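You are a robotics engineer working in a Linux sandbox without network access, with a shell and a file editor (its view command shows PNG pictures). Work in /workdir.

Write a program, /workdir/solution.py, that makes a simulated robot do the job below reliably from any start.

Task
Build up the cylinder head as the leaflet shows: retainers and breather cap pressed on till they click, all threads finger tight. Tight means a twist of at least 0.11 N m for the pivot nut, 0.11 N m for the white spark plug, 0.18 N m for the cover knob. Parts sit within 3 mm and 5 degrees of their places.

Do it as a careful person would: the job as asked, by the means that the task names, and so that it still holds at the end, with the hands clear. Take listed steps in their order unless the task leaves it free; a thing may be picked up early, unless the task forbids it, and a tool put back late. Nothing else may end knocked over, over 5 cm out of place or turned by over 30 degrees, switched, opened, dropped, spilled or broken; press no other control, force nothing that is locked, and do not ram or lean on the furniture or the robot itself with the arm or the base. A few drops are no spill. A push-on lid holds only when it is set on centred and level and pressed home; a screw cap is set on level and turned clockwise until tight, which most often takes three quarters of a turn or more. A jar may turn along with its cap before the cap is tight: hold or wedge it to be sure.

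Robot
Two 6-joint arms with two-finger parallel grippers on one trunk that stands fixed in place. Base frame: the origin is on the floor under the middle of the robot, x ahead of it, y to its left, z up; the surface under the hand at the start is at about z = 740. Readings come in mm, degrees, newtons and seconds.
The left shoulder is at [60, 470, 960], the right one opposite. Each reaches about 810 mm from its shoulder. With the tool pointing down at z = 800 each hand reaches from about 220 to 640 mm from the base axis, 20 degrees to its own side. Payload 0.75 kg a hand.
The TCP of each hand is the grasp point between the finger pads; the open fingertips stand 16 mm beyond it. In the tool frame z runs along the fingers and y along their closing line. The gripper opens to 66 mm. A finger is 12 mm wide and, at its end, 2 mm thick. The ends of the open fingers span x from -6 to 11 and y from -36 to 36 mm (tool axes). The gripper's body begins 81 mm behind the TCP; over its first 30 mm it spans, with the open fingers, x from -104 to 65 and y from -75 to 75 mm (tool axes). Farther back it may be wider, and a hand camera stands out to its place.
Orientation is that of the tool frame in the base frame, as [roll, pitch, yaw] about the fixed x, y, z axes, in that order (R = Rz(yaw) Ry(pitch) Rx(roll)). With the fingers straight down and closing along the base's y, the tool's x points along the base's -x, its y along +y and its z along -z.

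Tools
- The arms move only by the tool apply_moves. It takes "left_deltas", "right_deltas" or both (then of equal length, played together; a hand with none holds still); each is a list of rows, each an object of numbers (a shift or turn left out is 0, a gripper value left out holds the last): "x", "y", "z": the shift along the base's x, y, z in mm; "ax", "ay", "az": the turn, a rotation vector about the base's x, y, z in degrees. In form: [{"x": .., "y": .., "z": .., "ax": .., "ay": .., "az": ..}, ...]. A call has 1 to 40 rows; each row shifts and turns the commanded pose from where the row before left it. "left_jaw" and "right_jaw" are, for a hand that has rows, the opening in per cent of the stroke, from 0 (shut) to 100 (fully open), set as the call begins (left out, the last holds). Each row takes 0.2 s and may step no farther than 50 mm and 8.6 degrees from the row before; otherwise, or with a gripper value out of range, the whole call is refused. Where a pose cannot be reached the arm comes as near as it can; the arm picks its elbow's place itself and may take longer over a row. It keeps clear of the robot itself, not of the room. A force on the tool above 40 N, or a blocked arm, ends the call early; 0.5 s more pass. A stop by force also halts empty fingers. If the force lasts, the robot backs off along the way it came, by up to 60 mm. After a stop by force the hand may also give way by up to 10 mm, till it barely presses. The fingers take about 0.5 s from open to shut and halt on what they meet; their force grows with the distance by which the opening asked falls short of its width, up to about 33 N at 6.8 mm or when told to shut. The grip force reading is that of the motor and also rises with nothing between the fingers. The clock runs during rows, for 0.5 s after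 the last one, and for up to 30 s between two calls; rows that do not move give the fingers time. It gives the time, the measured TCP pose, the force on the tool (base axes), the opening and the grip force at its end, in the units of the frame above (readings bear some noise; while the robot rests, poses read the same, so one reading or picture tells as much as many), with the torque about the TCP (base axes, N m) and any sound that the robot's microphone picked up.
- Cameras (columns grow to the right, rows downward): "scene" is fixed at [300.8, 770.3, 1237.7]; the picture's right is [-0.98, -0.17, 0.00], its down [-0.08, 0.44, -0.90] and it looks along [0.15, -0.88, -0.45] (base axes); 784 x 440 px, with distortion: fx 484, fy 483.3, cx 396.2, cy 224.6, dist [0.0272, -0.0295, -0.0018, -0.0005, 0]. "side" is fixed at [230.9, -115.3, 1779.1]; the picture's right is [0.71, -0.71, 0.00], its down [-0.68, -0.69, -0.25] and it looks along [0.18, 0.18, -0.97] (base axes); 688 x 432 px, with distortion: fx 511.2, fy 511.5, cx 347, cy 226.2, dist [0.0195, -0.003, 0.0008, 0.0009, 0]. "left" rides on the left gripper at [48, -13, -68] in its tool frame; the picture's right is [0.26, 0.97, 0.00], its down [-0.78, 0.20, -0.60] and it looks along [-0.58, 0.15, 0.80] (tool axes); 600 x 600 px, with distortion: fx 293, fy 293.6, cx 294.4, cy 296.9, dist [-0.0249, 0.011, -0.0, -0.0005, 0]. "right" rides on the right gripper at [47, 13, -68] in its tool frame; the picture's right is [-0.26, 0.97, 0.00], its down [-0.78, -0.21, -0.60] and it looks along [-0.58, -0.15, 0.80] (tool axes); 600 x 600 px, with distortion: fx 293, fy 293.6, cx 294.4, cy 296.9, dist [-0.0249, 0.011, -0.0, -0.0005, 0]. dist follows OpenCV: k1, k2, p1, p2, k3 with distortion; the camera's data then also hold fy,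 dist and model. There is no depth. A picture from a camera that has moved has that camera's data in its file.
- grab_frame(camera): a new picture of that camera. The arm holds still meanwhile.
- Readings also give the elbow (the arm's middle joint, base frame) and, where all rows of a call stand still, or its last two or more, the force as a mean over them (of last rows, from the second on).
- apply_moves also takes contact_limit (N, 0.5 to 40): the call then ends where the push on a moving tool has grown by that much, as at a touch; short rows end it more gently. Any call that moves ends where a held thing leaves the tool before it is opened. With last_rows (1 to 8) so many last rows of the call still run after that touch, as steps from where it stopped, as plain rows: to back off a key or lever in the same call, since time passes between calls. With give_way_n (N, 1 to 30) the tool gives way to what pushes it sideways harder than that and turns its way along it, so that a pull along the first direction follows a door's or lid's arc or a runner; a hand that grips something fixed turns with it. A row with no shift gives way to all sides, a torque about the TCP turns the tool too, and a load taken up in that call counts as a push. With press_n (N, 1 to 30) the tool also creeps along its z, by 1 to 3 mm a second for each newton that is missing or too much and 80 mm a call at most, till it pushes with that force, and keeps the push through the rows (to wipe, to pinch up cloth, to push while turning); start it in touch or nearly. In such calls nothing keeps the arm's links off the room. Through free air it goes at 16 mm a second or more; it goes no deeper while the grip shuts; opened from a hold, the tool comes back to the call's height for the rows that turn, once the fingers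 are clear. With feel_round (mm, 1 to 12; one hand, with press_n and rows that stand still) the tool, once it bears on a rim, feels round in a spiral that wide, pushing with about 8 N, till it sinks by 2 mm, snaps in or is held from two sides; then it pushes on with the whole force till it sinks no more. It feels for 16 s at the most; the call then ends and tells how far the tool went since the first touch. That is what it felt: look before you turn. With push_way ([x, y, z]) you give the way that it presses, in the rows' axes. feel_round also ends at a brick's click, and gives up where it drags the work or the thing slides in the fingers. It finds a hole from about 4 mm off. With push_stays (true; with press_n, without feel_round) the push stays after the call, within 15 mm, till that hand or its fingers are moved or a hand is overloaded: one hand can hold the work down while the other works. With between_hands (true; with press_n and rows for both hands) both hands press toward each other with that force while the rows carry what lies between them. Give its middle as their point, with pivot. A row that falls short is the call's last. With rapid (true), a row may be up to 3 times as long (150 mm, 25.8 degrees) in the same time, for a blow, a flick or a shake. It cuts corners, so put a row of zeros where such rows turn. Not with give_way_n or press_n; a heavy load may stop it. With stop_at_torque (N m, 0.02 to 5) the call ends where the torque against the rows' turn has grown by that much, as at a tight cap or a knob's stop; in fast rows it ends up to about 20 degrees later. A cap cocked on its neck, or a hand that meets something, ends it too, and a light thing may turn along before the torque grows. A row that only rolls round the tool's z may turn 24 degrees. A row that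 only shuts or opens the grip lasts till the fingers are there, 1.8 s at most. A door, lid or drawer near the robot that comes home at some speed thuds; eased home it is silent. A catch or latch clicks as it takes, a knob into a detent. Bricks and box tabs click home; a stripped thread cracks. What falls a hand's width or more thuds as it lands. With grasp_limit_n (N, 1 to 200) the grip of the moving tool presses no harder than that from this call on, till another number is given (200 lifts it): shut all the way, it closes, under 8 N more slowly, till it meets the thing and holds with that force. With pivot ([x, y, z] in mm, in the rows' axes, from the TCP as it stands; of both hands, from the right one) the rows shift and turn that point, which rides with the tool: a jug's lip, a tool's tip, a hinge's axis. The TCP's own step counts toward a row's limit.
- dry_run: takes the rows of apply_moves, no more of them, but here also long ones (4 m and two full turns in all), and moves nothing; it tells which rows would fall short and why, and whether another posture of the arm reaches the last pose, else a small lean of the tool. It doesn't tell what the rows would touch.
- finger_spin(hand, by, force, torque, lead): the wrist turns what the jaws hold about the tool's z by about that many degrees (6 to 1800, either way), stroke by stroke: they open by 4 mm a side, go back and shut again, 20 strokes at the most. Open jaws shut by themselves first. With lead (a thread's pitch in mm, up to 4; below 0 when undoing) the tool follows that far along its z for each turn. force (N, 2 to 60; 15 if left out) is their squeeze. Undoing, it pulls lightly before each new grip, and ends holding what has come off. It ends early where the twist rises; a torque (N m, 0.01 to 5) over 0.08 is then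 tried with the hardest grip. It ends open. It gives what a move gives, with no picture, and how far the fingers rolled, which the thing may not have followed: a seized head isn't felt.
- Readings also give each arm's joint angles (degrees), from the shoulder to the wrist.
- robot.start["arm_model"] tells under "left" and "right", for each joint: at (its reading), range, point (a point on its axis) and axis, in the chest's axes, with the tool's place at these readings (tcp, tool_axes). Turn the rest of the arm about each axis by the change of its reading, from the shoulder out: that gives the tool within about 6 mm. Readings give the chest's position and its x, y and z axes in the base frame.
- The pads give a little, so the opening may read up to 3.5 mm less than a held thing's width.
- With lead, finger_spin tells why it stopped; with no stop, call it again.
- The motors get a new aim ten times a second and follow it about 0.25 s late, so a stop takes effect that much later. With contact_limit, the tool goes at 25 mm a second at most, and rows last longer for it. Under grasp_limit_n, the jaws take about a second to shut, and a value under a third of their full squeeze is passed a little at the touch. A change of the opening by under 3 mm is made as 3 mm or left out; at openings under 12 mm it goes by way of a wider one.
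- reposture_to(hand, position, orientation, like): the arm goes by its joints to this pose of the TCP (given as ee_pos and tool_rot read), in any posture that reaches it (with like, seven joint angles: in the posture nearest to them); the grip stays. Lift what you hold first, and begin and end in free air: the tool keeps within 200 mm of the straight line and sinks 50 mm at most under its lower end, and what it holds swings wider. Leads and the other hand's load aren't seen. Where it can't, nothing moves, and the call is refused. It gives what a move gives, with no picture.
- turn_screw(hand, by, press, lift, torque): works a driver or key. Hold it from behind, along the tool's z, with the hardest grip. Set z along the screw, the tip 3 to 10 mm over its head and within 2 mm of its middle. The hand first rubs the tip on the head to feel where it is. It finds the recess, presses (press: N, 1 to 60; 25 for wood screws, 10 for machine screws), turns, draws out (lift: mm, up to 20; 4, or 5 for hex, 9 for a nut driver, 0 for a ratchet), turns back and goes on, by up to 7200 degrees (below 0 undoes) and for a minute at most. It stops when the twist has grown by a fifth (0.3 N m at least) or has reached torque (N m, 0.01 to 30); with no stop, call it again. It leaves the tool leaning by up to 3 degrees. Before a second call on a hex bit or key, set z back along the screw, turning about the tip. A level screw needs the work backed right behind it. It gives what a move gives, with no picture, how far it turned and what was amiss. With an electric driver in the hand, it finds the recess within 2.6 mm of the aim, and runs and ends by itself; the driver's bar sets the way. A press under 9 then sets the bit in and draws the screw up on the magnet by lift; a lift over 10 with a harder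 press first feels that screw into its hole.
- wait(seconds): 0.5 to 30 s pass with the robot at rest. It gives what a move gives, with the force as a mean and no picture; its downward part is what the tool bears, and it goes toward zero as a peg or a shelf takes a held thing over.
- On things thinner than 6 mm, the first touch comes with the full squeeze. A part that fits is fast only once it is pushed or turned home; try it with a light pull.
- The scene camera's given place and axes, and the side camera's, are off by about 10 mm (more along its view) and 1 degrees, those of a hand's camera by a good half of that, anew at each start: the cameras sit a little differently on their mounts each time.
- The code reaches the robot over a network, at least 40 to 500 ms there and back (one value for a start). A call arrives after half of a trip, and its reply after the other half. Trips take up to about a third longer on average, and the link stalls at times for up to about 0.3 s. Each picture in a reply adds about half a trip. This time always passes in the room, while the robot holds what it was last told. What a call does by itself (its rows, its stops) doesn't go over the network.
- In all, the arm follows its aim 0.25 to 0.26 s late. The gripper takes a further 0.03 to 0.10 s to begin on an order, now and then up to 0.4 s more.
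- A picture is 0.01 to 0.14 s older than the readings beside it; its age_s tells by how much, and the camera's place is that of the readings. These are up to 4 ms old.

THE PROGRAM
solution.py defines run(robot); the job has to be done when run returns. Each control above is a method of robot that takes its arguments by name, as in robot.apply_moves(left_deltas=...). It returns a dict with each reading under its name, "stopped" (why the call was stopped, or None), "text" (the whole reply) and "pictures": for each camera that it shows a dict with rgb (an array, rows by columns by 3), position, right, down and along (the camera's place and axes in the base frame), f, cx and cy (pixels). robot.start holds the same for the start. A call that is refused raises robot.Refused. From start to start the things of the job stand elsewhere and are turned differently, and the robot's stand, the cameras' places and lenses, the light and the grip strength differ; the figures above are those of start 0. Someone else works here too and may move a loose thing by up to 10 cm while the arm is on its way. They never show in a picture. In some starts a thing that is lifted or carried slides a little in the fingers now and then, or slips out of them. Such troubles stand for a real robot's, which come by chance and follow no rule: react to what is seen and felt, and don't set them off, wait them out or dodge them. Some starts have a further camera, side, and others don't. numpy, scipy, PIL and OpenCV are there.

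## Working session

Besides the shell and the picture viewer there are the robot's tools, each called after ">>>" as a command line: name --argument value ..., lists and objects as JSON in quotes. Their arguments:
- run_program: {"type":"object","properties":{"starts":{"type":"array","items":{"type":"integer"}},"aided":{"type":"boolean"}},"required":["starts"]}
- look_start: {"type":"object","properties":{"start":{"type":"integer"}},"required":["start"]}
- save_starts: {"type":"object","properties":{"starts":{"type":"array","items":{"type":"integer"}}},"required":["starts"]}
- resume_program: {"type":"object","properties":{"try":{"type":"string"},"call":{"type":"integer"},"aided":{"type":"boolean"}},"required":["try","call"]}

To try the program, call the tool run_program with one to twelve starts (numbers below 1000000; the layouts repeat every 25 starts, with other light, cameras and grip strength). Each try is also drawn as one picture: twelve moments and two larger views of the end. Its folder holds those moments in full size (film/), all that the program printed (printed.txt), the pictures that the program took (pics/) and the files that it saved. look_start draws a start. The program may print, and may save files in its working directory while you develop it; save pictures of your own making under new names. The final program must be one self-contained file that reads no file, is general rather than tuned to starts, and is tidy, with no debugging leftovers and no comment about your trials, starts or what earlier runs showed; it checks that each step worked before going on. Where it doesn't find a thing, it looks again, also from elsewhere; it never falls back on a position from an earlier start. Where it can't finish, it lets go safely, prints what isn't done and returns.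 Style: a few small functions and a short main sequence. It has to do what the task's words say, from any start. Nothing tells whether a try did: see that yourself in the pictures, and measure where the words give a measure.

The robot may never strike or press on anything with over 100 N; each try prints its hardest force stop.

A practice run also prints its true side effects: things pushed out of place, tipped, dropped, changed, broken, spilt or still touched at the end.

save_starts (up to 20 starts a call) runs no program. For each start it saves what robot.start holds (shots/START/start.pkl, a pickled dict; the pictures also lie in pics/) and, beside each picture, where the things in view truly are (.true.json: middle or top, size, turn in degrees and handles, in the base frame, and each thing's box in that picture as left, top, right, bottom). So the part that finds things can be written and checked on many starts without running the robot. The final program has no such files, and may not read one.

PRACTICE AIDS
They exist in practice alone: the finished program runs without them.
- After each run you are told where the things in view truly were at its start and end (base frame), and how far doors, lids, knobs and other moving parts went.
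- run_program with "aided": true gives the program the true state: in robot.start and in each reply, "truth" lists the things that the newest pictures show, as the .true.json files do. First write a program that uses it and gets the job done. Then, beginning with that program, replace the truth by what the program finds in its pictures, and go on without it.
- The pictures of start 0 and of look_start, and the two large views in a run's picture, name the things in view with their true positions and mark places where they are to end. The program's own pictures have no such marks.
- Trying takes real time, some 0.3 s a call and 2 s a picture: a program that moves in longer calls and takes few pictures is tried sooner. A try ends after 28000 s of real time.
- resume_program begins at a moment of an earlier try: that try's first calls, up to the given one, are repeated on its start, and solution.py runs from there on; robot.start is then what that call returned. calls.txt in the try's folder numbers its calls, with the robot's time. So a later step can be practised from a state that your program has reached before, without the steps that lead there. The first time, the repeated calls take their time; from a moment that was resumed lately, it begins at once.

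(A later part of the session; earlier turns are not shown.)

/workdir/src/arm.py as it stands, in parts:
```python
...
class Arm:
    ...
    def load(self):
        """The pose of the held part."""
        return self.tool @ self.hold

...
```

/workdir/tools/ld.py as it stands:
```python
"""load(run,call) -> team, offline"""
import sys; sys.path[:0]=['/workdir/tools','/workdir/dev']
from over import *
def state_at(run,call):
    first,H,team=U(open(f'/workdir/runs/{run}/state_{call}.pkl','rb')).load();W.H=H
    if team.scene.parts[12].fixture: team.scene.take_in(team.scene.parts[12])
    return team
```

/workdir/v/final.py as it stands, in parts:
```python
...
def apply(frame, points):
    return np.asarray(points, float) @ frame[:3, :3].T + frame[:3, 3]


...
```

```bash
cd /workdir && grep -E ' (twist|rocker|stroke|tight|straight|snug) ' runs/028_start125/log.txt | awk '$1>=620 && $1<=720' | sed 's/  */ /g' | cut -c1-150 | head -24; grep -E ' (twist|rocker|stroke|tight|straight|snug) ' runs/028_start141/log.txt | awk '$1>=698 && $1<=870' | sed 's/  */ /g' | cut -c1-130 | grep -v stroke | head -24; cat tools/near.py | head -30; sed -n 1,12p tools/over.py | cut -c1-200
```

```text
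648 stroke left 120 lean 18 [-51. 54.1 32.7 19.1 84.5 -68.1] [-40.4 51.4 37.9 -13.6 80.4 63.3]
665 twist [ 18.4 19.9 157. ] roll 62.6 F [-13.3, 10.1, -0.4] T [0.13, -0.17, 0.15] gap 13.2 None
667 rocker yaw -1.1 0.79 |true [ 21.1 19.9 135. ] err [-1.2 -0.4 0.7] yaw 2 tilt 0
668 twist [ 18.8 20.4 158.2] roll 62.8 F [-13.6, 11.0, -0.7] T [-0.01, -0.18, 0.13] gap 13.2 None
670 rocker yaw 0.2 0.82 |true [ 20.1 20. 135. ] err [-0.3 -0.5 0.6] yaw 4 tilt 0
671 twist [ 18.3 20.1 158. ] roll 62.5 F [-12.2, 10.9, 0.2] T [-0.04, 0.0, 0.15] gap 13.2 None
673 rocker yaw 0.8 0.81 |true [ 20.1 20. 135. ] err [-0.4 -0.6 0.6] yaw 5 tilt 0
674 twist [ 18.5 20. 156.8] roll 62.7 F [-13.7, 10.1, 0.0] T [-0.04, 0.0, 0.1] gap 13.2 None
676 rocker yaw 2.1 0.78 |true [ 20.1 20. 135. ] err [-0.5 -0.4 0.6] yaw 6 tilt 0
677 twist [ 18.6 20. 155.1] roll 62.9 F [-13.6, 11.0, 0.0] T [0.08, -0.23, 0.11] gap 13.2 None
679 rocker yaw 2.4 0.80 |true [ 20.1 20. 135. ] err [-0.5 -0.4 0.7] yaw 6 tilt 0
680 twist [ 18.6 20. 156.4] roll 62.9 F [-13.9, 11.1, -0.5] T [0.08, -0.11, 0.09] gap 13.2 None
682 rocker yaw 4.1 0.77 |true [ 20.1 20. 135. ] err [-0.6 -0.2 0.7] yaw 8 tilt 0
683 twist [ 18.5 19.9 154.9] roll 62.9 F [-13.8, 12.2, 0.6] T [0.09, -0.19, 0.11] gap 13.2 None
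685 rocker yaw 4.2 0.79 |true [ 20.1 20. 135. ] err [-0.6 -0.2 0.7] yaw 8 tilt 0
686 twist [ 18.3 19.5 154.4] roll 62.9 F [-12.9, 10.0, 0.8] T [0.1, -0.17, 0.13] gap 13.2 None
688 rocker yaw 4.8 0.81 |true [ 20.1 20. 135. ] err [-0.8 -0.1 0.6] yaw 8 tilt 0
689 twist [ 18.5 19.4 153.9] roll 62.9 F [-12.5, 10.0, 0.3] T [0.11, 0.08, 0.1] gap 13.2 None
691 rocker yaw 4.2 0.75 |true [ 20.1 20. 135. ] err [-0.6 -0.3 0.7] yaw 8 tilt 0
692 twist [ 18.6 19.7 153.1] roll 63.0 F [-12.3, 9.5, 0.7] T [0.14, -0.12, 0.14] gap 13.2 None
694 rocker yaw 4.5 0.82 |true [ 20.1 20. 135. ] err [-0.6 -0.2 0.8] yaw 8 tilt 0
695 twist [ 18.4 19.5 152.1] roll 62.7 F [-13.8, 11.6, -0.9] T [0.03, 0.02, 0.11] gap 13.2 None
697 rocker yaw 5.1 0.83 |true [ 20.1 20. 135. ] err [-0.9 -0. 0.7] yaw 8 tilt 0
698 twist [ 18.6 19.6 151.5] roll 63.2 F [-13.2, 10.1, 0.0] T [0.12, -0.17, 0.12] gap 13.2 None
698 rocker yaw -0.2 0.87 |true [ 19.7 20.3 135. ] err [-0.2 -0.3 0.9] yaw 1 tilt 0
699 twist [ 17.2 20. 151.7] roll 69.1 F [-10.5, -14.4, 0.4] T [0.17, 0.18, 0.1] gap 13.3 None
701 rocker yaw -0.5 0.85 |true [ 19.7 20.3 135. ] err [-0.2 -0.3 0.9] yaw 1 tilt 0
702 twist [ 16.9 20.1 151.1] roll 69.2 F [-9.0, -14.5, -0.9] T [0.16, 0.14, 0.06] gap 13.3 None
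704 rocker yaw -0.8 0.84 |true [ 19.7 20.3 135. ] err [-0.3 -0.3 0.9] yaw 1 tilt 0
705 twist [ 17.5 20. 151. ] roll 69.2 F [-10.0, -16.4, 0.5] T [0.2, 0.07, 0.12] gap 13.3 None
707 rocker yaw -0.3 0.88 |true [ 19.7 20.3 135. ] err [-0.2 -0.5 0.8] yaw 2 tilt 0
708 twist [ 17. 20.1 150.3] roll 69.1 F [-10.8, -14.1, 0.4] T [0.17, 0.09, 0.07] gap 13.3 None
710 rocker yaw 5.9 0.90 |true [ 20.7 20.3 135. ] err [-0.7 -0.6 0.6] yaw 8 tilt 0
711 twist [ 15.9 20.5 149.6] roll 69.7 F [-10.3, -15.2, 0.4] T [0.05, 0.21, 0.12] gap 13.3 None
713 rocker yaw 6.1 0.93 |true [ 20.7 19.3 135. ] err [-0.6 0.5 0.7] yaw 8 tilt 0
729 straight yaw -0.2 0.85 |true [ 20.7 19.3 135. ] err [-1.3 0.7 -0.3] yaw 1 tilt 0
746 twist [ 17. 20.5 149.9] roll 69.5 F [-10.7, -14.5, 0.9] T [0.18, -0.02, 0.1] gap 13.3 None
748 rocker yaw 6.9 0.94 |true [ 20.7 19.3 135. ] err [-1.1 1.2 0.3] yaw 8 tilt 0
762 straight yaw -1.6 0.93 |true [ 20.7 19.3 135. ] err [-0.4 1. 0.2] yaw -1 tilt 0
779 twist [ 16.1 20.8 149.1] roll 69.1 F [-10.6, -15.1, 0.6] T [0.2, 0.13, 0.08] gap 13.4 None
781 rocker yaw 7.1 0.91 |true [ 19.7 19.3 135. ] err [0.5 1.1 0.4] yaw 8 tilt 0
802 straight yaw 0.7 0.84 |true [ 20.7 19.3 135. ] err [-1.3 0.5 -0.3] yaw 2 tilt 0
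821 twist [ 15. 21.1 148.3] roll 69.0 F [-10.2, -13.5, 1.7] T [0.12, 0.15, 0.12] gap 13.3 None
823 rocker yaw 4.8 0.91 |true [ 20.7 19.3 135. ] err [-0.7 1.3 0.6] yaw 7 tilt 1
841 straight yaw 0.4 0.82 |true [ 20.7 19.3 135. ] err [-0.5 0.7 0.5] yaw 1 tilt 0
862 twist [ 15.4 20.6 148.2] roll 46.3 F [-6.0, -9.2, -0.9] T [-0.11, 0.02, 0.19] gap 13.4 6
864 rocker yaw 9.9 0.90 |true [ 20.7 19.3 135. ] err [-0.7 0.9 0.8] yaw 10 tilt 0
866 twist [ 17.3 19. 148. ] roll -31.2 F [-7.1, -6.0, -1.6] T [-0.11, -0.21, 0.01] gap 13.3 2
"""near.py KIND crop scale cols run:call...: crops round the true part of that kind (nearest the camera), no overlay"""
import sys; sys.path[:0]=['/workdir/tools']
from ld import *
k=globals()[sys.argv[1]];crop,sc,cols=int(sys.argv[2]),float(sys.argv[3]),int(sys.argv[4]);EE={};ims=[]
for a in sys.argv[5:]:
    if ':' in a: run,a=a.split(':')
    E=EE[run]=EE.get(run) or entries(run);e=E[int(a)];p=picture(e)
    F=e['tool']@e['hold'] if e['held']==k.name else min((f for n,f in e['parts'] if n==k.name),key=lambda f:norm(f[:3,3]-p.pose[:3,3]))
    c=p.pixels(apply(inv(p.pose)@F,k.middle));u,v=np.clip(c-crop/2,0,600-crop).astype(int)
    im=cv2.resize((255*(p.rgb[v:v+crop,u:u+crop,::-1]/255.)**.7).astype(np.uint8),None,fx=sc,fy=sc,interpolation=cv2.INTER_CUBIC)[::-1,::-1].copy();cv2.putText(im,a,(4,14),0,.5,(0,255,255));ims.append(im)
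ims+=[ims[0]*0]*(-len(ims)%cols);cv2.imwrite('/workdir/v/a.png',np.vstack([np.hstack(ims[k:k+cols]) for k in range(0,len(ims),cols)]))
"""over.py run crop scale cols calls...: pictures with the model drawn (crop round the pads; suffix n = no overlay) -> v/a.png"""
import sys; sys.path[:0]=['/workdir/tools','/workdir/dev']
from replay import load,glob,json,pickle
from harness import *
FIX=fixtures()
def draw(p,shape,frame,im,sc,col=(0,0,255)):
    _,uv,_,_=p.outline(shape,frame)
    for u,v in uv: cv2.circle(im,(int((u+.5)*sc),int((v+.5)*sc)),0,col,-1)
def entries(run):
    run=run if '/' in run else '/workdir/runs/'+run
    L=pickle.load(open(f'{run}/log.pkl','rb'));fs=[f for f in sorted(glob.glob(run+'/pics/*.png'),key=lambda f:int(f.split('/')[-1].split('_')[0])) if '/000_' not in f]
    first=L[0].get('first',0) if L[0]['name']=='note' else 0
```

```bash
cd /workdir && sed -n 700,712p runs/028_start141/calls.txt; echo; sed -n 430,440p runs/028_start144/calls.txt; python3 - <<'E'
import pickle
L=[e for e in pickle.load(open('/workdir/runs/028_start141/log.pkl','rb')) if e['name']!='note']
for e in L[701:704]:
    a=e.get('args') or e.get('kw') or {}
    print(e['name'],{k:(len(v) if isinstance(v,list) else v) for k,v in a.items()},e['reply'].get('time_s'),e['reply'].get('text','')[:300].replace('\n',' | '))
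E
grep -vE ' (gauge|near|twist|lower) ' runs/028_start141/log.txt | awk '$1>=1520' | sed 's/  */ /g' | cut -c1-150 | head -50
```

```text
700 1200.9 s apply_moves
701 1201.3 s grab_frame
702 1207.6 s apply_moves
703 1212.5 s apply_moves
704 1212.8 s grab_frame
705 1218.7 s apply_moves
706 1223.7 s apply_moves
707 1224.0 s grab_frame
708 1229.9 s apply_moves
709 1234.7 s apply_moves
710 1235.0 s grab_frame
711 1240.8 s apply_moves
712 1245.7 s apply_moves

430 710.5 s grab_frame
431 711.0 s grab_frame
432 712.5 s apply_moves
433 715.3 s apply_moves
434 716.5 s apply_moves
435 717.9 s apply_moves
436 719.3 s apply_moves
437 719.6 s grab_frame
438 720.8 s grab_frame
439 724.6 s apply_moves
440 724.9 s grab_frame
apply_moves {'right_deltas': 19, 'stop_at_torque': 0.2, 'right_jaw': 0.0, 'rapid': True} 1207.6 time_s: 1207.6 | left_ee_pos: [309.6, 426.3, 1010.9] | left_tool_rot: [-179.8, 10.7, 170.6] | left_force: [-0.4, -1.1, -0.5] | left_wrist_torque: [-0.01, 0.01, 0.0] | left_finger_gap: 19.2 | left_gripper_force: 0.1 | left_joint angles: [9.8, -26.3, 0.0, 125.5, 0.1, 70.2, 0.3] | left_elbow: [-18.0, 484.1, 1255.0] | ri
apply_moves {'right_deltas': 20, 'right_jaw': 34.33333333333333, 'rapid': True} 1212.5 time_s: 1212.5 | left_ee_pos: [309.6, 426.3, 1010.9] | left_tool_rot: [-179.8, 10.7, 170.6] | left_force: [0.1, 0.5, 0.1] | left_wrist_torque: [-0.03, 0.01, 0.03] | left_finger_gap: 19.2 | left_gripper_force: 0.1 | left_joint angles: [9.8, -26.3, 0.0, 125.5, 0.1, 70.2, 0.3] | left_elbow: [-18.0, 484.1, 1255.0] | righ
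grab_frame {'camera': 'right'} None taken
1520 tight [ 18. 1.8 108.5] tilt 0.4 yaw -60 0.80 True |true [ 18. -0.6 148. ] err [-0.2 2.4 -1.5] yaw 28 tilt 0
1520 == cap#14 placed=False t=2721 real=5790 cpu=398
1520 plan cap right cost 56 lean -18 w 24.0 gap 36.0 final False tilt 4
1522 confirm [ 16.3 -135.7 8.8] tilt 90.1 yaw -3 0.61 |true [ 25.2 -139. 10. ] err [ 3.1 2.7 -1.2] yaw -1 tilt 90
1529 == cap#14 placed=False t=2742 real=5815 cpu=404
1537 aside [ -5.4 -264.3 8.7] tilt 90.0 yaw -30 0.61 |true [ -3.9 -256. 10. ] err [ 4.6 2.1 -1.3] yaw 67 tilt 91
1537 == cap#14 placed=False t=2753 real=5829 cpu=405
1537 plan cap right cost 34 lean 45 w 17.5 gap 31.37652358079517 final True tilt 45
1539 confirm [ -5.6 -264.6 9.9] tilt 93.0 yaw 59 0.57 |true [ -4.9 -256. 9. ] err [5.5 1.6 0.3] yaw 60 tilt 90
1539 plan cap right cost 38 lean -81 w 17.5 gap 29.51340253196409 final True tilt 12
1541 confirm [ -5.7 -264.8 9.8] tilt 92.7 yaw 59 0.57 |true [ -4.9 -256. 9. ] err [5.4 1.4 0.3] yaw 60 tilt 90
1552 == cap#14 placed=False t=2785 real=5861 cpu=412
1553 watch left [-49.7 135.8 134.8]
1572 inspect 0.88 True [ 46.2 1.8 159. ] tilt 2.2 yaw -75 |true [ 46. 0.4 171. ] err [ 0.2 1. -0. ] yaw 28 tilt 0
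1572 == cap#14 placed=True t=2812 real=5906 cpu=416
1579 press [ 43.4 2.8 188.8] roll 38.0 F [-1.2, -2.8, 12.9] T [0.05, -0.3, -0.01] gap 0.0 12
1580 press [ 43.2 2.6 188.7] roll 37.8 F [5.6, 3.4, 20.3] T [-0.05, -0.17, -0.04] gap 0.0 17
1581 press [ 42.7 1.9 188.6] roll 37.8 F [2.8, -2.0, 23.0] T [0.06, -0.38, 0.01] gap 0.0 22
1582 press [ 42.6 1.8 188.5] roll 37.9 F [4.2, 0.8, 29.3] T [0.02, -0.4, 0.09] gap 0.0 27
1584 !! SETBACK cap stopped in row 3 (right hand): the force on the tool passed its limit at 40 N (the readings are from after the F [-5.2, -5.6, -3.0
1585 == cap#14 placed=True t=2839 real=5946 cpu=418
1592 press [ 44.6 2.1 189.3] roll 37.8 F [9.8, 9.2, 15.8] T [-0.22, -0.05, -0.02] gap 0.0 12
1593 press [ 44. 1.4 189.1] roll 37.8 F [9.3, 7.0, 19.5] T [-0.1, -0.18, 0.02] gap 0.0 17
1594 press [ 43.5 0.9 189. ] roll 37.8 F [7.5, 4.7, 22.6] T [-0.2, -0.04, -0.03] gap 0.0 22
1595 press [ 43.4 0.9 188.9] roll 37.8 F [6.3, 1.4, 26.4] T [0.02, -0.29, -0.01] gap 0.0 27
1596 press [ 42.8 0.6 188.9] roll 37.8 F [2.7, -1.7, 32.1] T [0.14, -0.48, -0.01] gap 0.0 33
1598 !! SETBACK cap the breather cap does not click F [-12.2, -13.2, -3.9] T [0.04, -0.1, -0.08] gap 0.0 
1600 == cap#14 placed=True t=2859 real=5994 cpu=418
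1610 press [ 45.7 2.2 190.4] roll -19.1 F [-1.7, 0.9, 12.2] T [0.2, -0.05, -0.07] gap 0.0 12
1611 press [ 45.6 1.8 190.3] roll -19.1 F [0.0, 2.4, 17.2] T [0.29, -0.23, 0.01] gap 0.0 17
1612 press [ 45.5 1.2 189.7] roll -19.0 F [4.0, 6.4, 22.6] T [0.22, -0.21, -0.1] gap 0.0 22
1613 press [ 45.4 0.9 189.6] roll -19.2 F [10.4, 12.5, 30.9] T [0.12, -0.18, -0.04] gap 0.0 27
1614 press [ 45. 0.6 190.1] roll -18.9 F [8.1, 10.7, 32.7] T [0.1, -0.09, 0.06] gap 0.0 33
1616 !! SETBACK cap the breather cap does not click F [-11.1, -10.9, -3.7] T [0.1, -0.04, 0.06] gap 0.0 
1618 == cap#14 placed=True t=2882 real=6051 cpu=420
1624 press [ 44.8 1.9 189.4] roll 19.6 F [6.0, 5.8, 13.7] T [0.09, -0.26, -0.03] gap 0.0 12
1625 press [ 44.2 1.5 189.3] roll 19.4 F [4.8, 3.5, 18.7] T [0.17, -0.23, -0.01] gap 0.0 17
1626 press [ 43.9 0.9 189.4] roll 19.5 F [4.3, 2.3, 22.4] T [0.11, -0.39, 0.09] gap 0.0 22
1627 press [ 43.6 0.5 189.4] roll 19.7 F [7.9, 4.7, 26.6] T [0.02, -0.36, 0.07] gap 0.0 27
1628 press [ 43.3 0.3 189.2] roll 19.5 F [11.8, 9.8, 32.8] T [-0.04, -0.22, -0.04] gap 0.0 33
1630 !! SETBACK cap the breather cap does not click F [-7.9, -7.0, -5.5] T [0.06, -0.09, -0.08] gap 0.0 
1632 == cap#14 placed=True t=2901 real=6102 cpu=421
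1640 press [ 45.4 1.6 190.2] roll -37.5 F [-6.6, -3.2, 11.8] T [0.21, -0.15, -0.06] gap 0.0 12
1641 press [ 45.3 1.3 190. ] roll -37.5 F [9.6, 11.8, 21.5] T [-0.04, 0.05, -0.05] gap 0.0 17
1642 press [ 45.1 1.1 189.8] roll -37.5 F [-4.7, 0.0, 20.4] T [0.38, -0.29, -0.09] gap 0.0 snap 22
1645 END t=2923 real=6145 not done: []
```

```bash
cd /workdir && for d in runs/028_start* runs/027_start*; do grep -E '== (cap|retainer).*placed=True|  press |does not click' $d/log.txt | sed 's/  */ /g;s/\[ /[/g' | awk -v d=${d##*/} '/==/{printf " | %s",substr($3,1,3); first=1; next} / press /{gsub(/[][]/,"");if(first){x=$3;y=$4;z=$5;first=0}; if($0~/snap/) printf " snap@%s d(%.1f,%.1f,%.1f)",$NF,$3-x,$4-y,$5-z; else if($NF==33) printf " NO d(%.1f,%.1f,%.1f)",$3-x,$4-y,$5-z} END{print " " d}'; done | cut -c1-260;  grep -vE ' (gauge|near|twist|lower|press) ' runs/028_start125/log.txt | awk '$1>=1481' | sed 's/  */ /g' | cut -c1-150 | head -40
```

```text
 | ret snap@12 d(0.0,0.0,0.0) | ret snap@12 d(0.0,0.0,0.0) 028_start125
 | ret snap@17 d(0.2,0.0,-0.9) 028_start129
 | ret snap@17 d(-0.8,-0.9,-0.4) | ret snap@12 d(0.0,0.0,0.0) | cap snap@12 d(0.0,0.0,0.0) 028_start133
 028_start140
 | ret snap@12 d(0.0,0.0,0.0) | ret snap@17 d(0.2,0.3,-0.5) | cap | cap NO d(-1.8,-1.5,-0.4) | cap NO d(-0.7,-1.6,-0.3) | cap NO d(-1.5,-1.6,-0.2) | cap snap@22 d(-0.3,-0.5,-0.4) 028_start141
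 | ret snap@17 d(0.0,-0.2,-0.9) | ret snap@17 d(0.0,0.0,-0.4) | cap snap@17 d(1.0,-0.1,-0.2) 028_start144
 | ret snap@17 d(0.1,-0.2,-0.8) | ret snap@12 d(0.0,0.0,0.0) 028_start145
 | ret snap@17 d(0.0,-0.1,-0.7) | ret snap@17 d(0.1,0.2,-0.8) | cap snap@12 d(0.0,0.0,0.0) 028_start147
 | ret snap@17 d(0.2,-0.1,-0.7) | ret snap@17 d(0.0,-0.1,-0.7) | cap snap@17 d(0.1,-0.3,-0.4) 028_start148
 | ret snap@17 d(-0.1,0.0,-0.7) | ret snap@17 d(0.2,-0.2,-1.1) 028_start149
 | ret snap@12 d(0.0,0.0,0.0) | ret snap@12 d(0.0,0.0,0.0) | cap snap@12 d(0.0,0.0,0.0) 027_start101
 | ret snap@17 d(0.3,0.2,-1.1) | ret snap@12 d(0.0,0.0,0.0) 027_start103
 | ret snap@12 d(0.0,0.0,0.0) | ret snap@12 d(0.0,0.0,0.0) | cap snap@12 d(0.0,0.0,0.0) 027_start106
 | ret snap@12 d(0.0,0.0,0.0) | ret snap@12 d(0.0,0.0,0.0) 027_start107
 | ret snap@17 d(0.2,-0.5,-0.9) | ret snap@17 d(0.1,0.2,-0.3) 027_start110
 | ret snap@12 d(0.0,0.0,0.0) | ret snap@17 d(0.3,-0.3,-0.7) | cap snap@12 d(0.0,0.0,0.0) 027_start112
 | ret snap@17 d(0.6,-0.1,-0.6) | ret snap@12 d(0.0,0.0,0.0) 027_start113
 | ret snap@22 d(-0.8,-0.5,-1.2) | ret snap@12 d(0.0,0.0,0.0) 027_start114
 | ret snap@17 d(0.0,0.2,-0.8) | ret snap@17 d(0.2,0.0,-0.5) 027_start117
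 | ret snap@12 d(0.0,0.0,0.0) 027_start118
1481 tight [ 17.6 2. 107.7] tilt 0.6 yaw 45 0.76 True |true [ 18. -0.6 148. ] err [-0.6 2.9 -2.3] yaw -97 tilt 0
1481 == cap#14 placed=False t=2792 real=6125 cpu=401
1481 plan cap right cost 47 lean 108 w 17.5 gap 29.5 final False tilt 17
1484 confirm [ 111.8 -229.6 9. ] tilt 91.4 yaw -29 0.53 |true [ 123.9 -235.5 9. ] err [-1.5 0.1 -0.3] yaw -15 tilt 92
1493 == cap#14 placed=False t=2818 real=6162 cpu=406
1502 aside [-160.4 28.7 8.8] tilt 90.0 yaw -153 0.53 |true [-150. 32.3 9. ] err [-0.1 2.5 -0.2] yaw 24 tilt 89
1502 == cap#14 placed=False t=2835 real=6197 cpu=408
1502 plan cap right cost 44 lean 99 w 17.5 gap 29.5 final False tilt 9
1504 confirm [-159.9 28.8 8.4] tilt 87.7 yaw -149 0.59 |true [-148.9 33.2 9. ] err [-0.7 1.7 -0.1] yaw 33 tilt 90
1513 == cap#14 placed=False t=2853 real=6225 cpu=413
1522 aside [-160.2 29.6 8.8] tilt 90.0 yaw 34 0.59 |true [-148.9 35.2 12. ] err [-1. 0.5 -3.2] yaw 24 tilt 88
1522 == cap#14 placed=False t=2865 real=6242 cpu=414
1522 plan cap right cost 45 lean 99 w 17.5 gap 29.5 final False tilt 9
1524 confirm [-157.5 30.9 8.4] tilt 87.7 yaw -149 0.58 |true [-146.8 36.1 10. ] err [-0.4 1. -1.2] yaw 33 tilt 90
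1531 == cap#14 placed=False t=2880 real=6266 cpu=418
1540 aside [-161.1 18.2 8.8] tilt 90.0 yaw 49 0.58 |true [-149.2 24.2 9. ] err [-1.5 -0. -0.2] yaw 30 tilt 89
1540 == cap#14 placed=False t=2892 real=6288 cpu=419
1540 plan cap right cost 45 lean 99 w 17.5 gap 29.5 final False tilt 9
1542 confirm [-160. 18.7 8.3] tilt 87.7 yaw -149 0.57 |true [-149.2 24.2 9. ] err [-0.5 0.7 -0.2] yaw 33 tilt 90
1549 == cap#14 placed=False t=2907 real=6311 cpu=423
1557 aside [-160.5 19. 8.8] tilt 90.0 yaw 70 0.57 |true [-150.2 24.3 10. ] err [ 0.2 0.6 -1.2] yaw 44 tilt 92
1557 == cap#14 placed=False t=2918 real=6329 cpu=424
1557 plan cap right cost 45 lean 99 w 17.5 gap 29.5 final False tilt 9
1559 confirm [-161.2 18.9 8.4] tilt 87.5 yaw -151 0.58 |true [-150.2 24.3 9. ] err [-0.5 0.5 -0.1] yaw 31 tilt 90
1568 == cap#14 placed=False t=2934 real=6354 cpu=429
1576 aside [-159.8 20.3 8.8] tilt 90.0 yaw 41 0.58 |true [-149.2 26.2 10. ] err [-0.3 0.1 -1.2] yaw 47 tilt 93
1576 == cap#14 placed=False t=2946 real=6368 cpu=430
1576 plan cap right cost 44 lean 99 w 17.5 gap 29.5 final False tilt 9
1578 confirm [-160.1 20.2 8.4] tilt 87.8 yaw -150 0.59 |true [-149.2 25.2 9. ] err [-0.6 1.1 -0.1] yaw 32 tilt 90
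1585 == cap#14 placed=False t=2961 real=6387 cpu=435
1594 aside [-160.2 20.3 8.8] tilt 90.0 yaw 59 0.59 |true [-149.2 26.2 11. ] err [-0.7 0.1 -2.2] yaw 44 tilt 92
1594 == cap#14 placed=False t=2973 real=6401 cpu=436
1594 plan cap right cost 44 lean 99 w 17.5 gap 29.5 final False tilt 9
1596 confirm [-159.3 21. 8.2] tilt 87.9 yaw -150 0.61 |true [-148.2 26.2 10. ] err [-0.8 0.8 -1.3] yaw 32 tilt 90
1605 == cap#14 placed=False t=2991 real=6425 cpu=441
1614 aside [-161.1 18.3 8.8] tilt 90.0 yaw 36 0.61 |true [-150.2 24.3 10. ] err [-0.4 0. -1.2] yaw 44 tilt 93
1614 == cap#14 placed=False t=3003 real=6442 cpu=441
1614 plan cap right cost 45 lean 99 w 17.5 gap 29.5 final False tilt 9
1616 confirm [-161.1 19.5 8.3] tilt 87.3 yaw -150 0.60 |true [-150.2 24.3 9. ] err [-0.5 1.2 -0.2] yaw 32 tilt 90
1625 == cap#14 placed=False t=3021 real=6466 cpu=447
```

```bash
cd /workdir && python3 - <<'E'
import sys; sys.path[:0]=['/workdir/tools']
from ld import *
for run,a,b,y in(('028_start125',667,700,20),('028_start125',850,900,-20),('028_start141',674,714,20),('028_start148',560,620,-20),('028_start133',660,700,20)):
    L=pickle.load(open(f'/workdir/runs/{run}/log.pkl','rb'))
    print(run,' '.join(f"({p[0]-18:.1f},{p[1]-y:.1f},{p[2]:.0f})" for e in L if e['name']=='note' and 'tool' in e and a<=e['call']<=b and (p:=apply(e['tool'],PAD)) is not None))
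E
```

```text
028_start125 (-0.6,-0.4,158) (-0.5,0.7,158) (-0.5,0.6,157) (-0.2,0.1,155) (-0.3,0.3,156) (-0.2,0.2,155) (-0.0,0.4,154) (0.1,0.1,154) (-0.1,0.4,153) (0.3,0.6,152) (0.1,0.3,151) (-0.7,0.5,151)
028_start125 (-187.5,263.7,8) (-186.7,264.5,48) (3.6,1.5,175) (21.8,-82.9,200) (-0.1,-0.8,162) (21.8,-82.6,200) (0.3,-0.2,155) (21.9,-82.3,200) (1.6,3.3,193) (21.9,-81.6,200) (1.6,-0.4,189) (-1.0,-0.1,166) (-0.8,-0.6,170) (-0.7,-0.6,170) (-1.1,-0.8,156) (0.9,0.0,159) (0.9,-0.3,158) (0.4,0.2,157) (1.0,-0.1,157) (0.8,-0.0,156)
028_start141 (-0.1,-1.1,156) (-0.8,-0.6,155) (0.2,-0.7,153) (-0.2,-0.2,153) (-0.0,-0.9,152) (0.4,-0.4,152) (-0.6,-0.3,151) (0.9,1.8,152) (-0.4,-0.2,151) (-0.2,-0.2,151) (-0.2,0.2,151) (-0.1,-0.5,150) (0.5,-1.1,149) (-0.5,-0.6,148)
028_start148 (-1.9,-0.1,158) (-1.4,-0.1,157) (-0.7,1.2,156) (-1.4,-0.1,155) (-0.4,0.6,154) (-1.7,0.1,154) (-1.0,-0.2,153) (-2.2,0.6,153) (-1.5,0.4,153) (-1.8,0.7,151) (-1.4,0.6,150) (-1.2,1.5,150) (-2.4,1.2,148) (-1.6,1.7,148) (-22.8,1.5,167) (-20.4,2.2,150) (-18.9,0.8,150) (-18.8,0.8,150) (-19.1,0.6,133) (-20.5,0.7,135) (-18.7,0.9,135) (-19.0,-0.5,136)
028_start133 (-0.9,0.3,153) (-1.3,0.5,154) (-1.6,1.6,153) (-0.5,0.6,151) (-0.8,-0.3,151) (-1.9,-0.6,152) (-1.8,0.5,152) (-19.8,-0.3,174) (-19.2,0.6,155) (-20.1,-0.7,147) (-18.6,1.0,151) (-18.5,1.0,151) (-19.1,0.6,132) (-19.1,0.0,134) (-17.9,1.1,176) (2.0,-0.3,192)
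```

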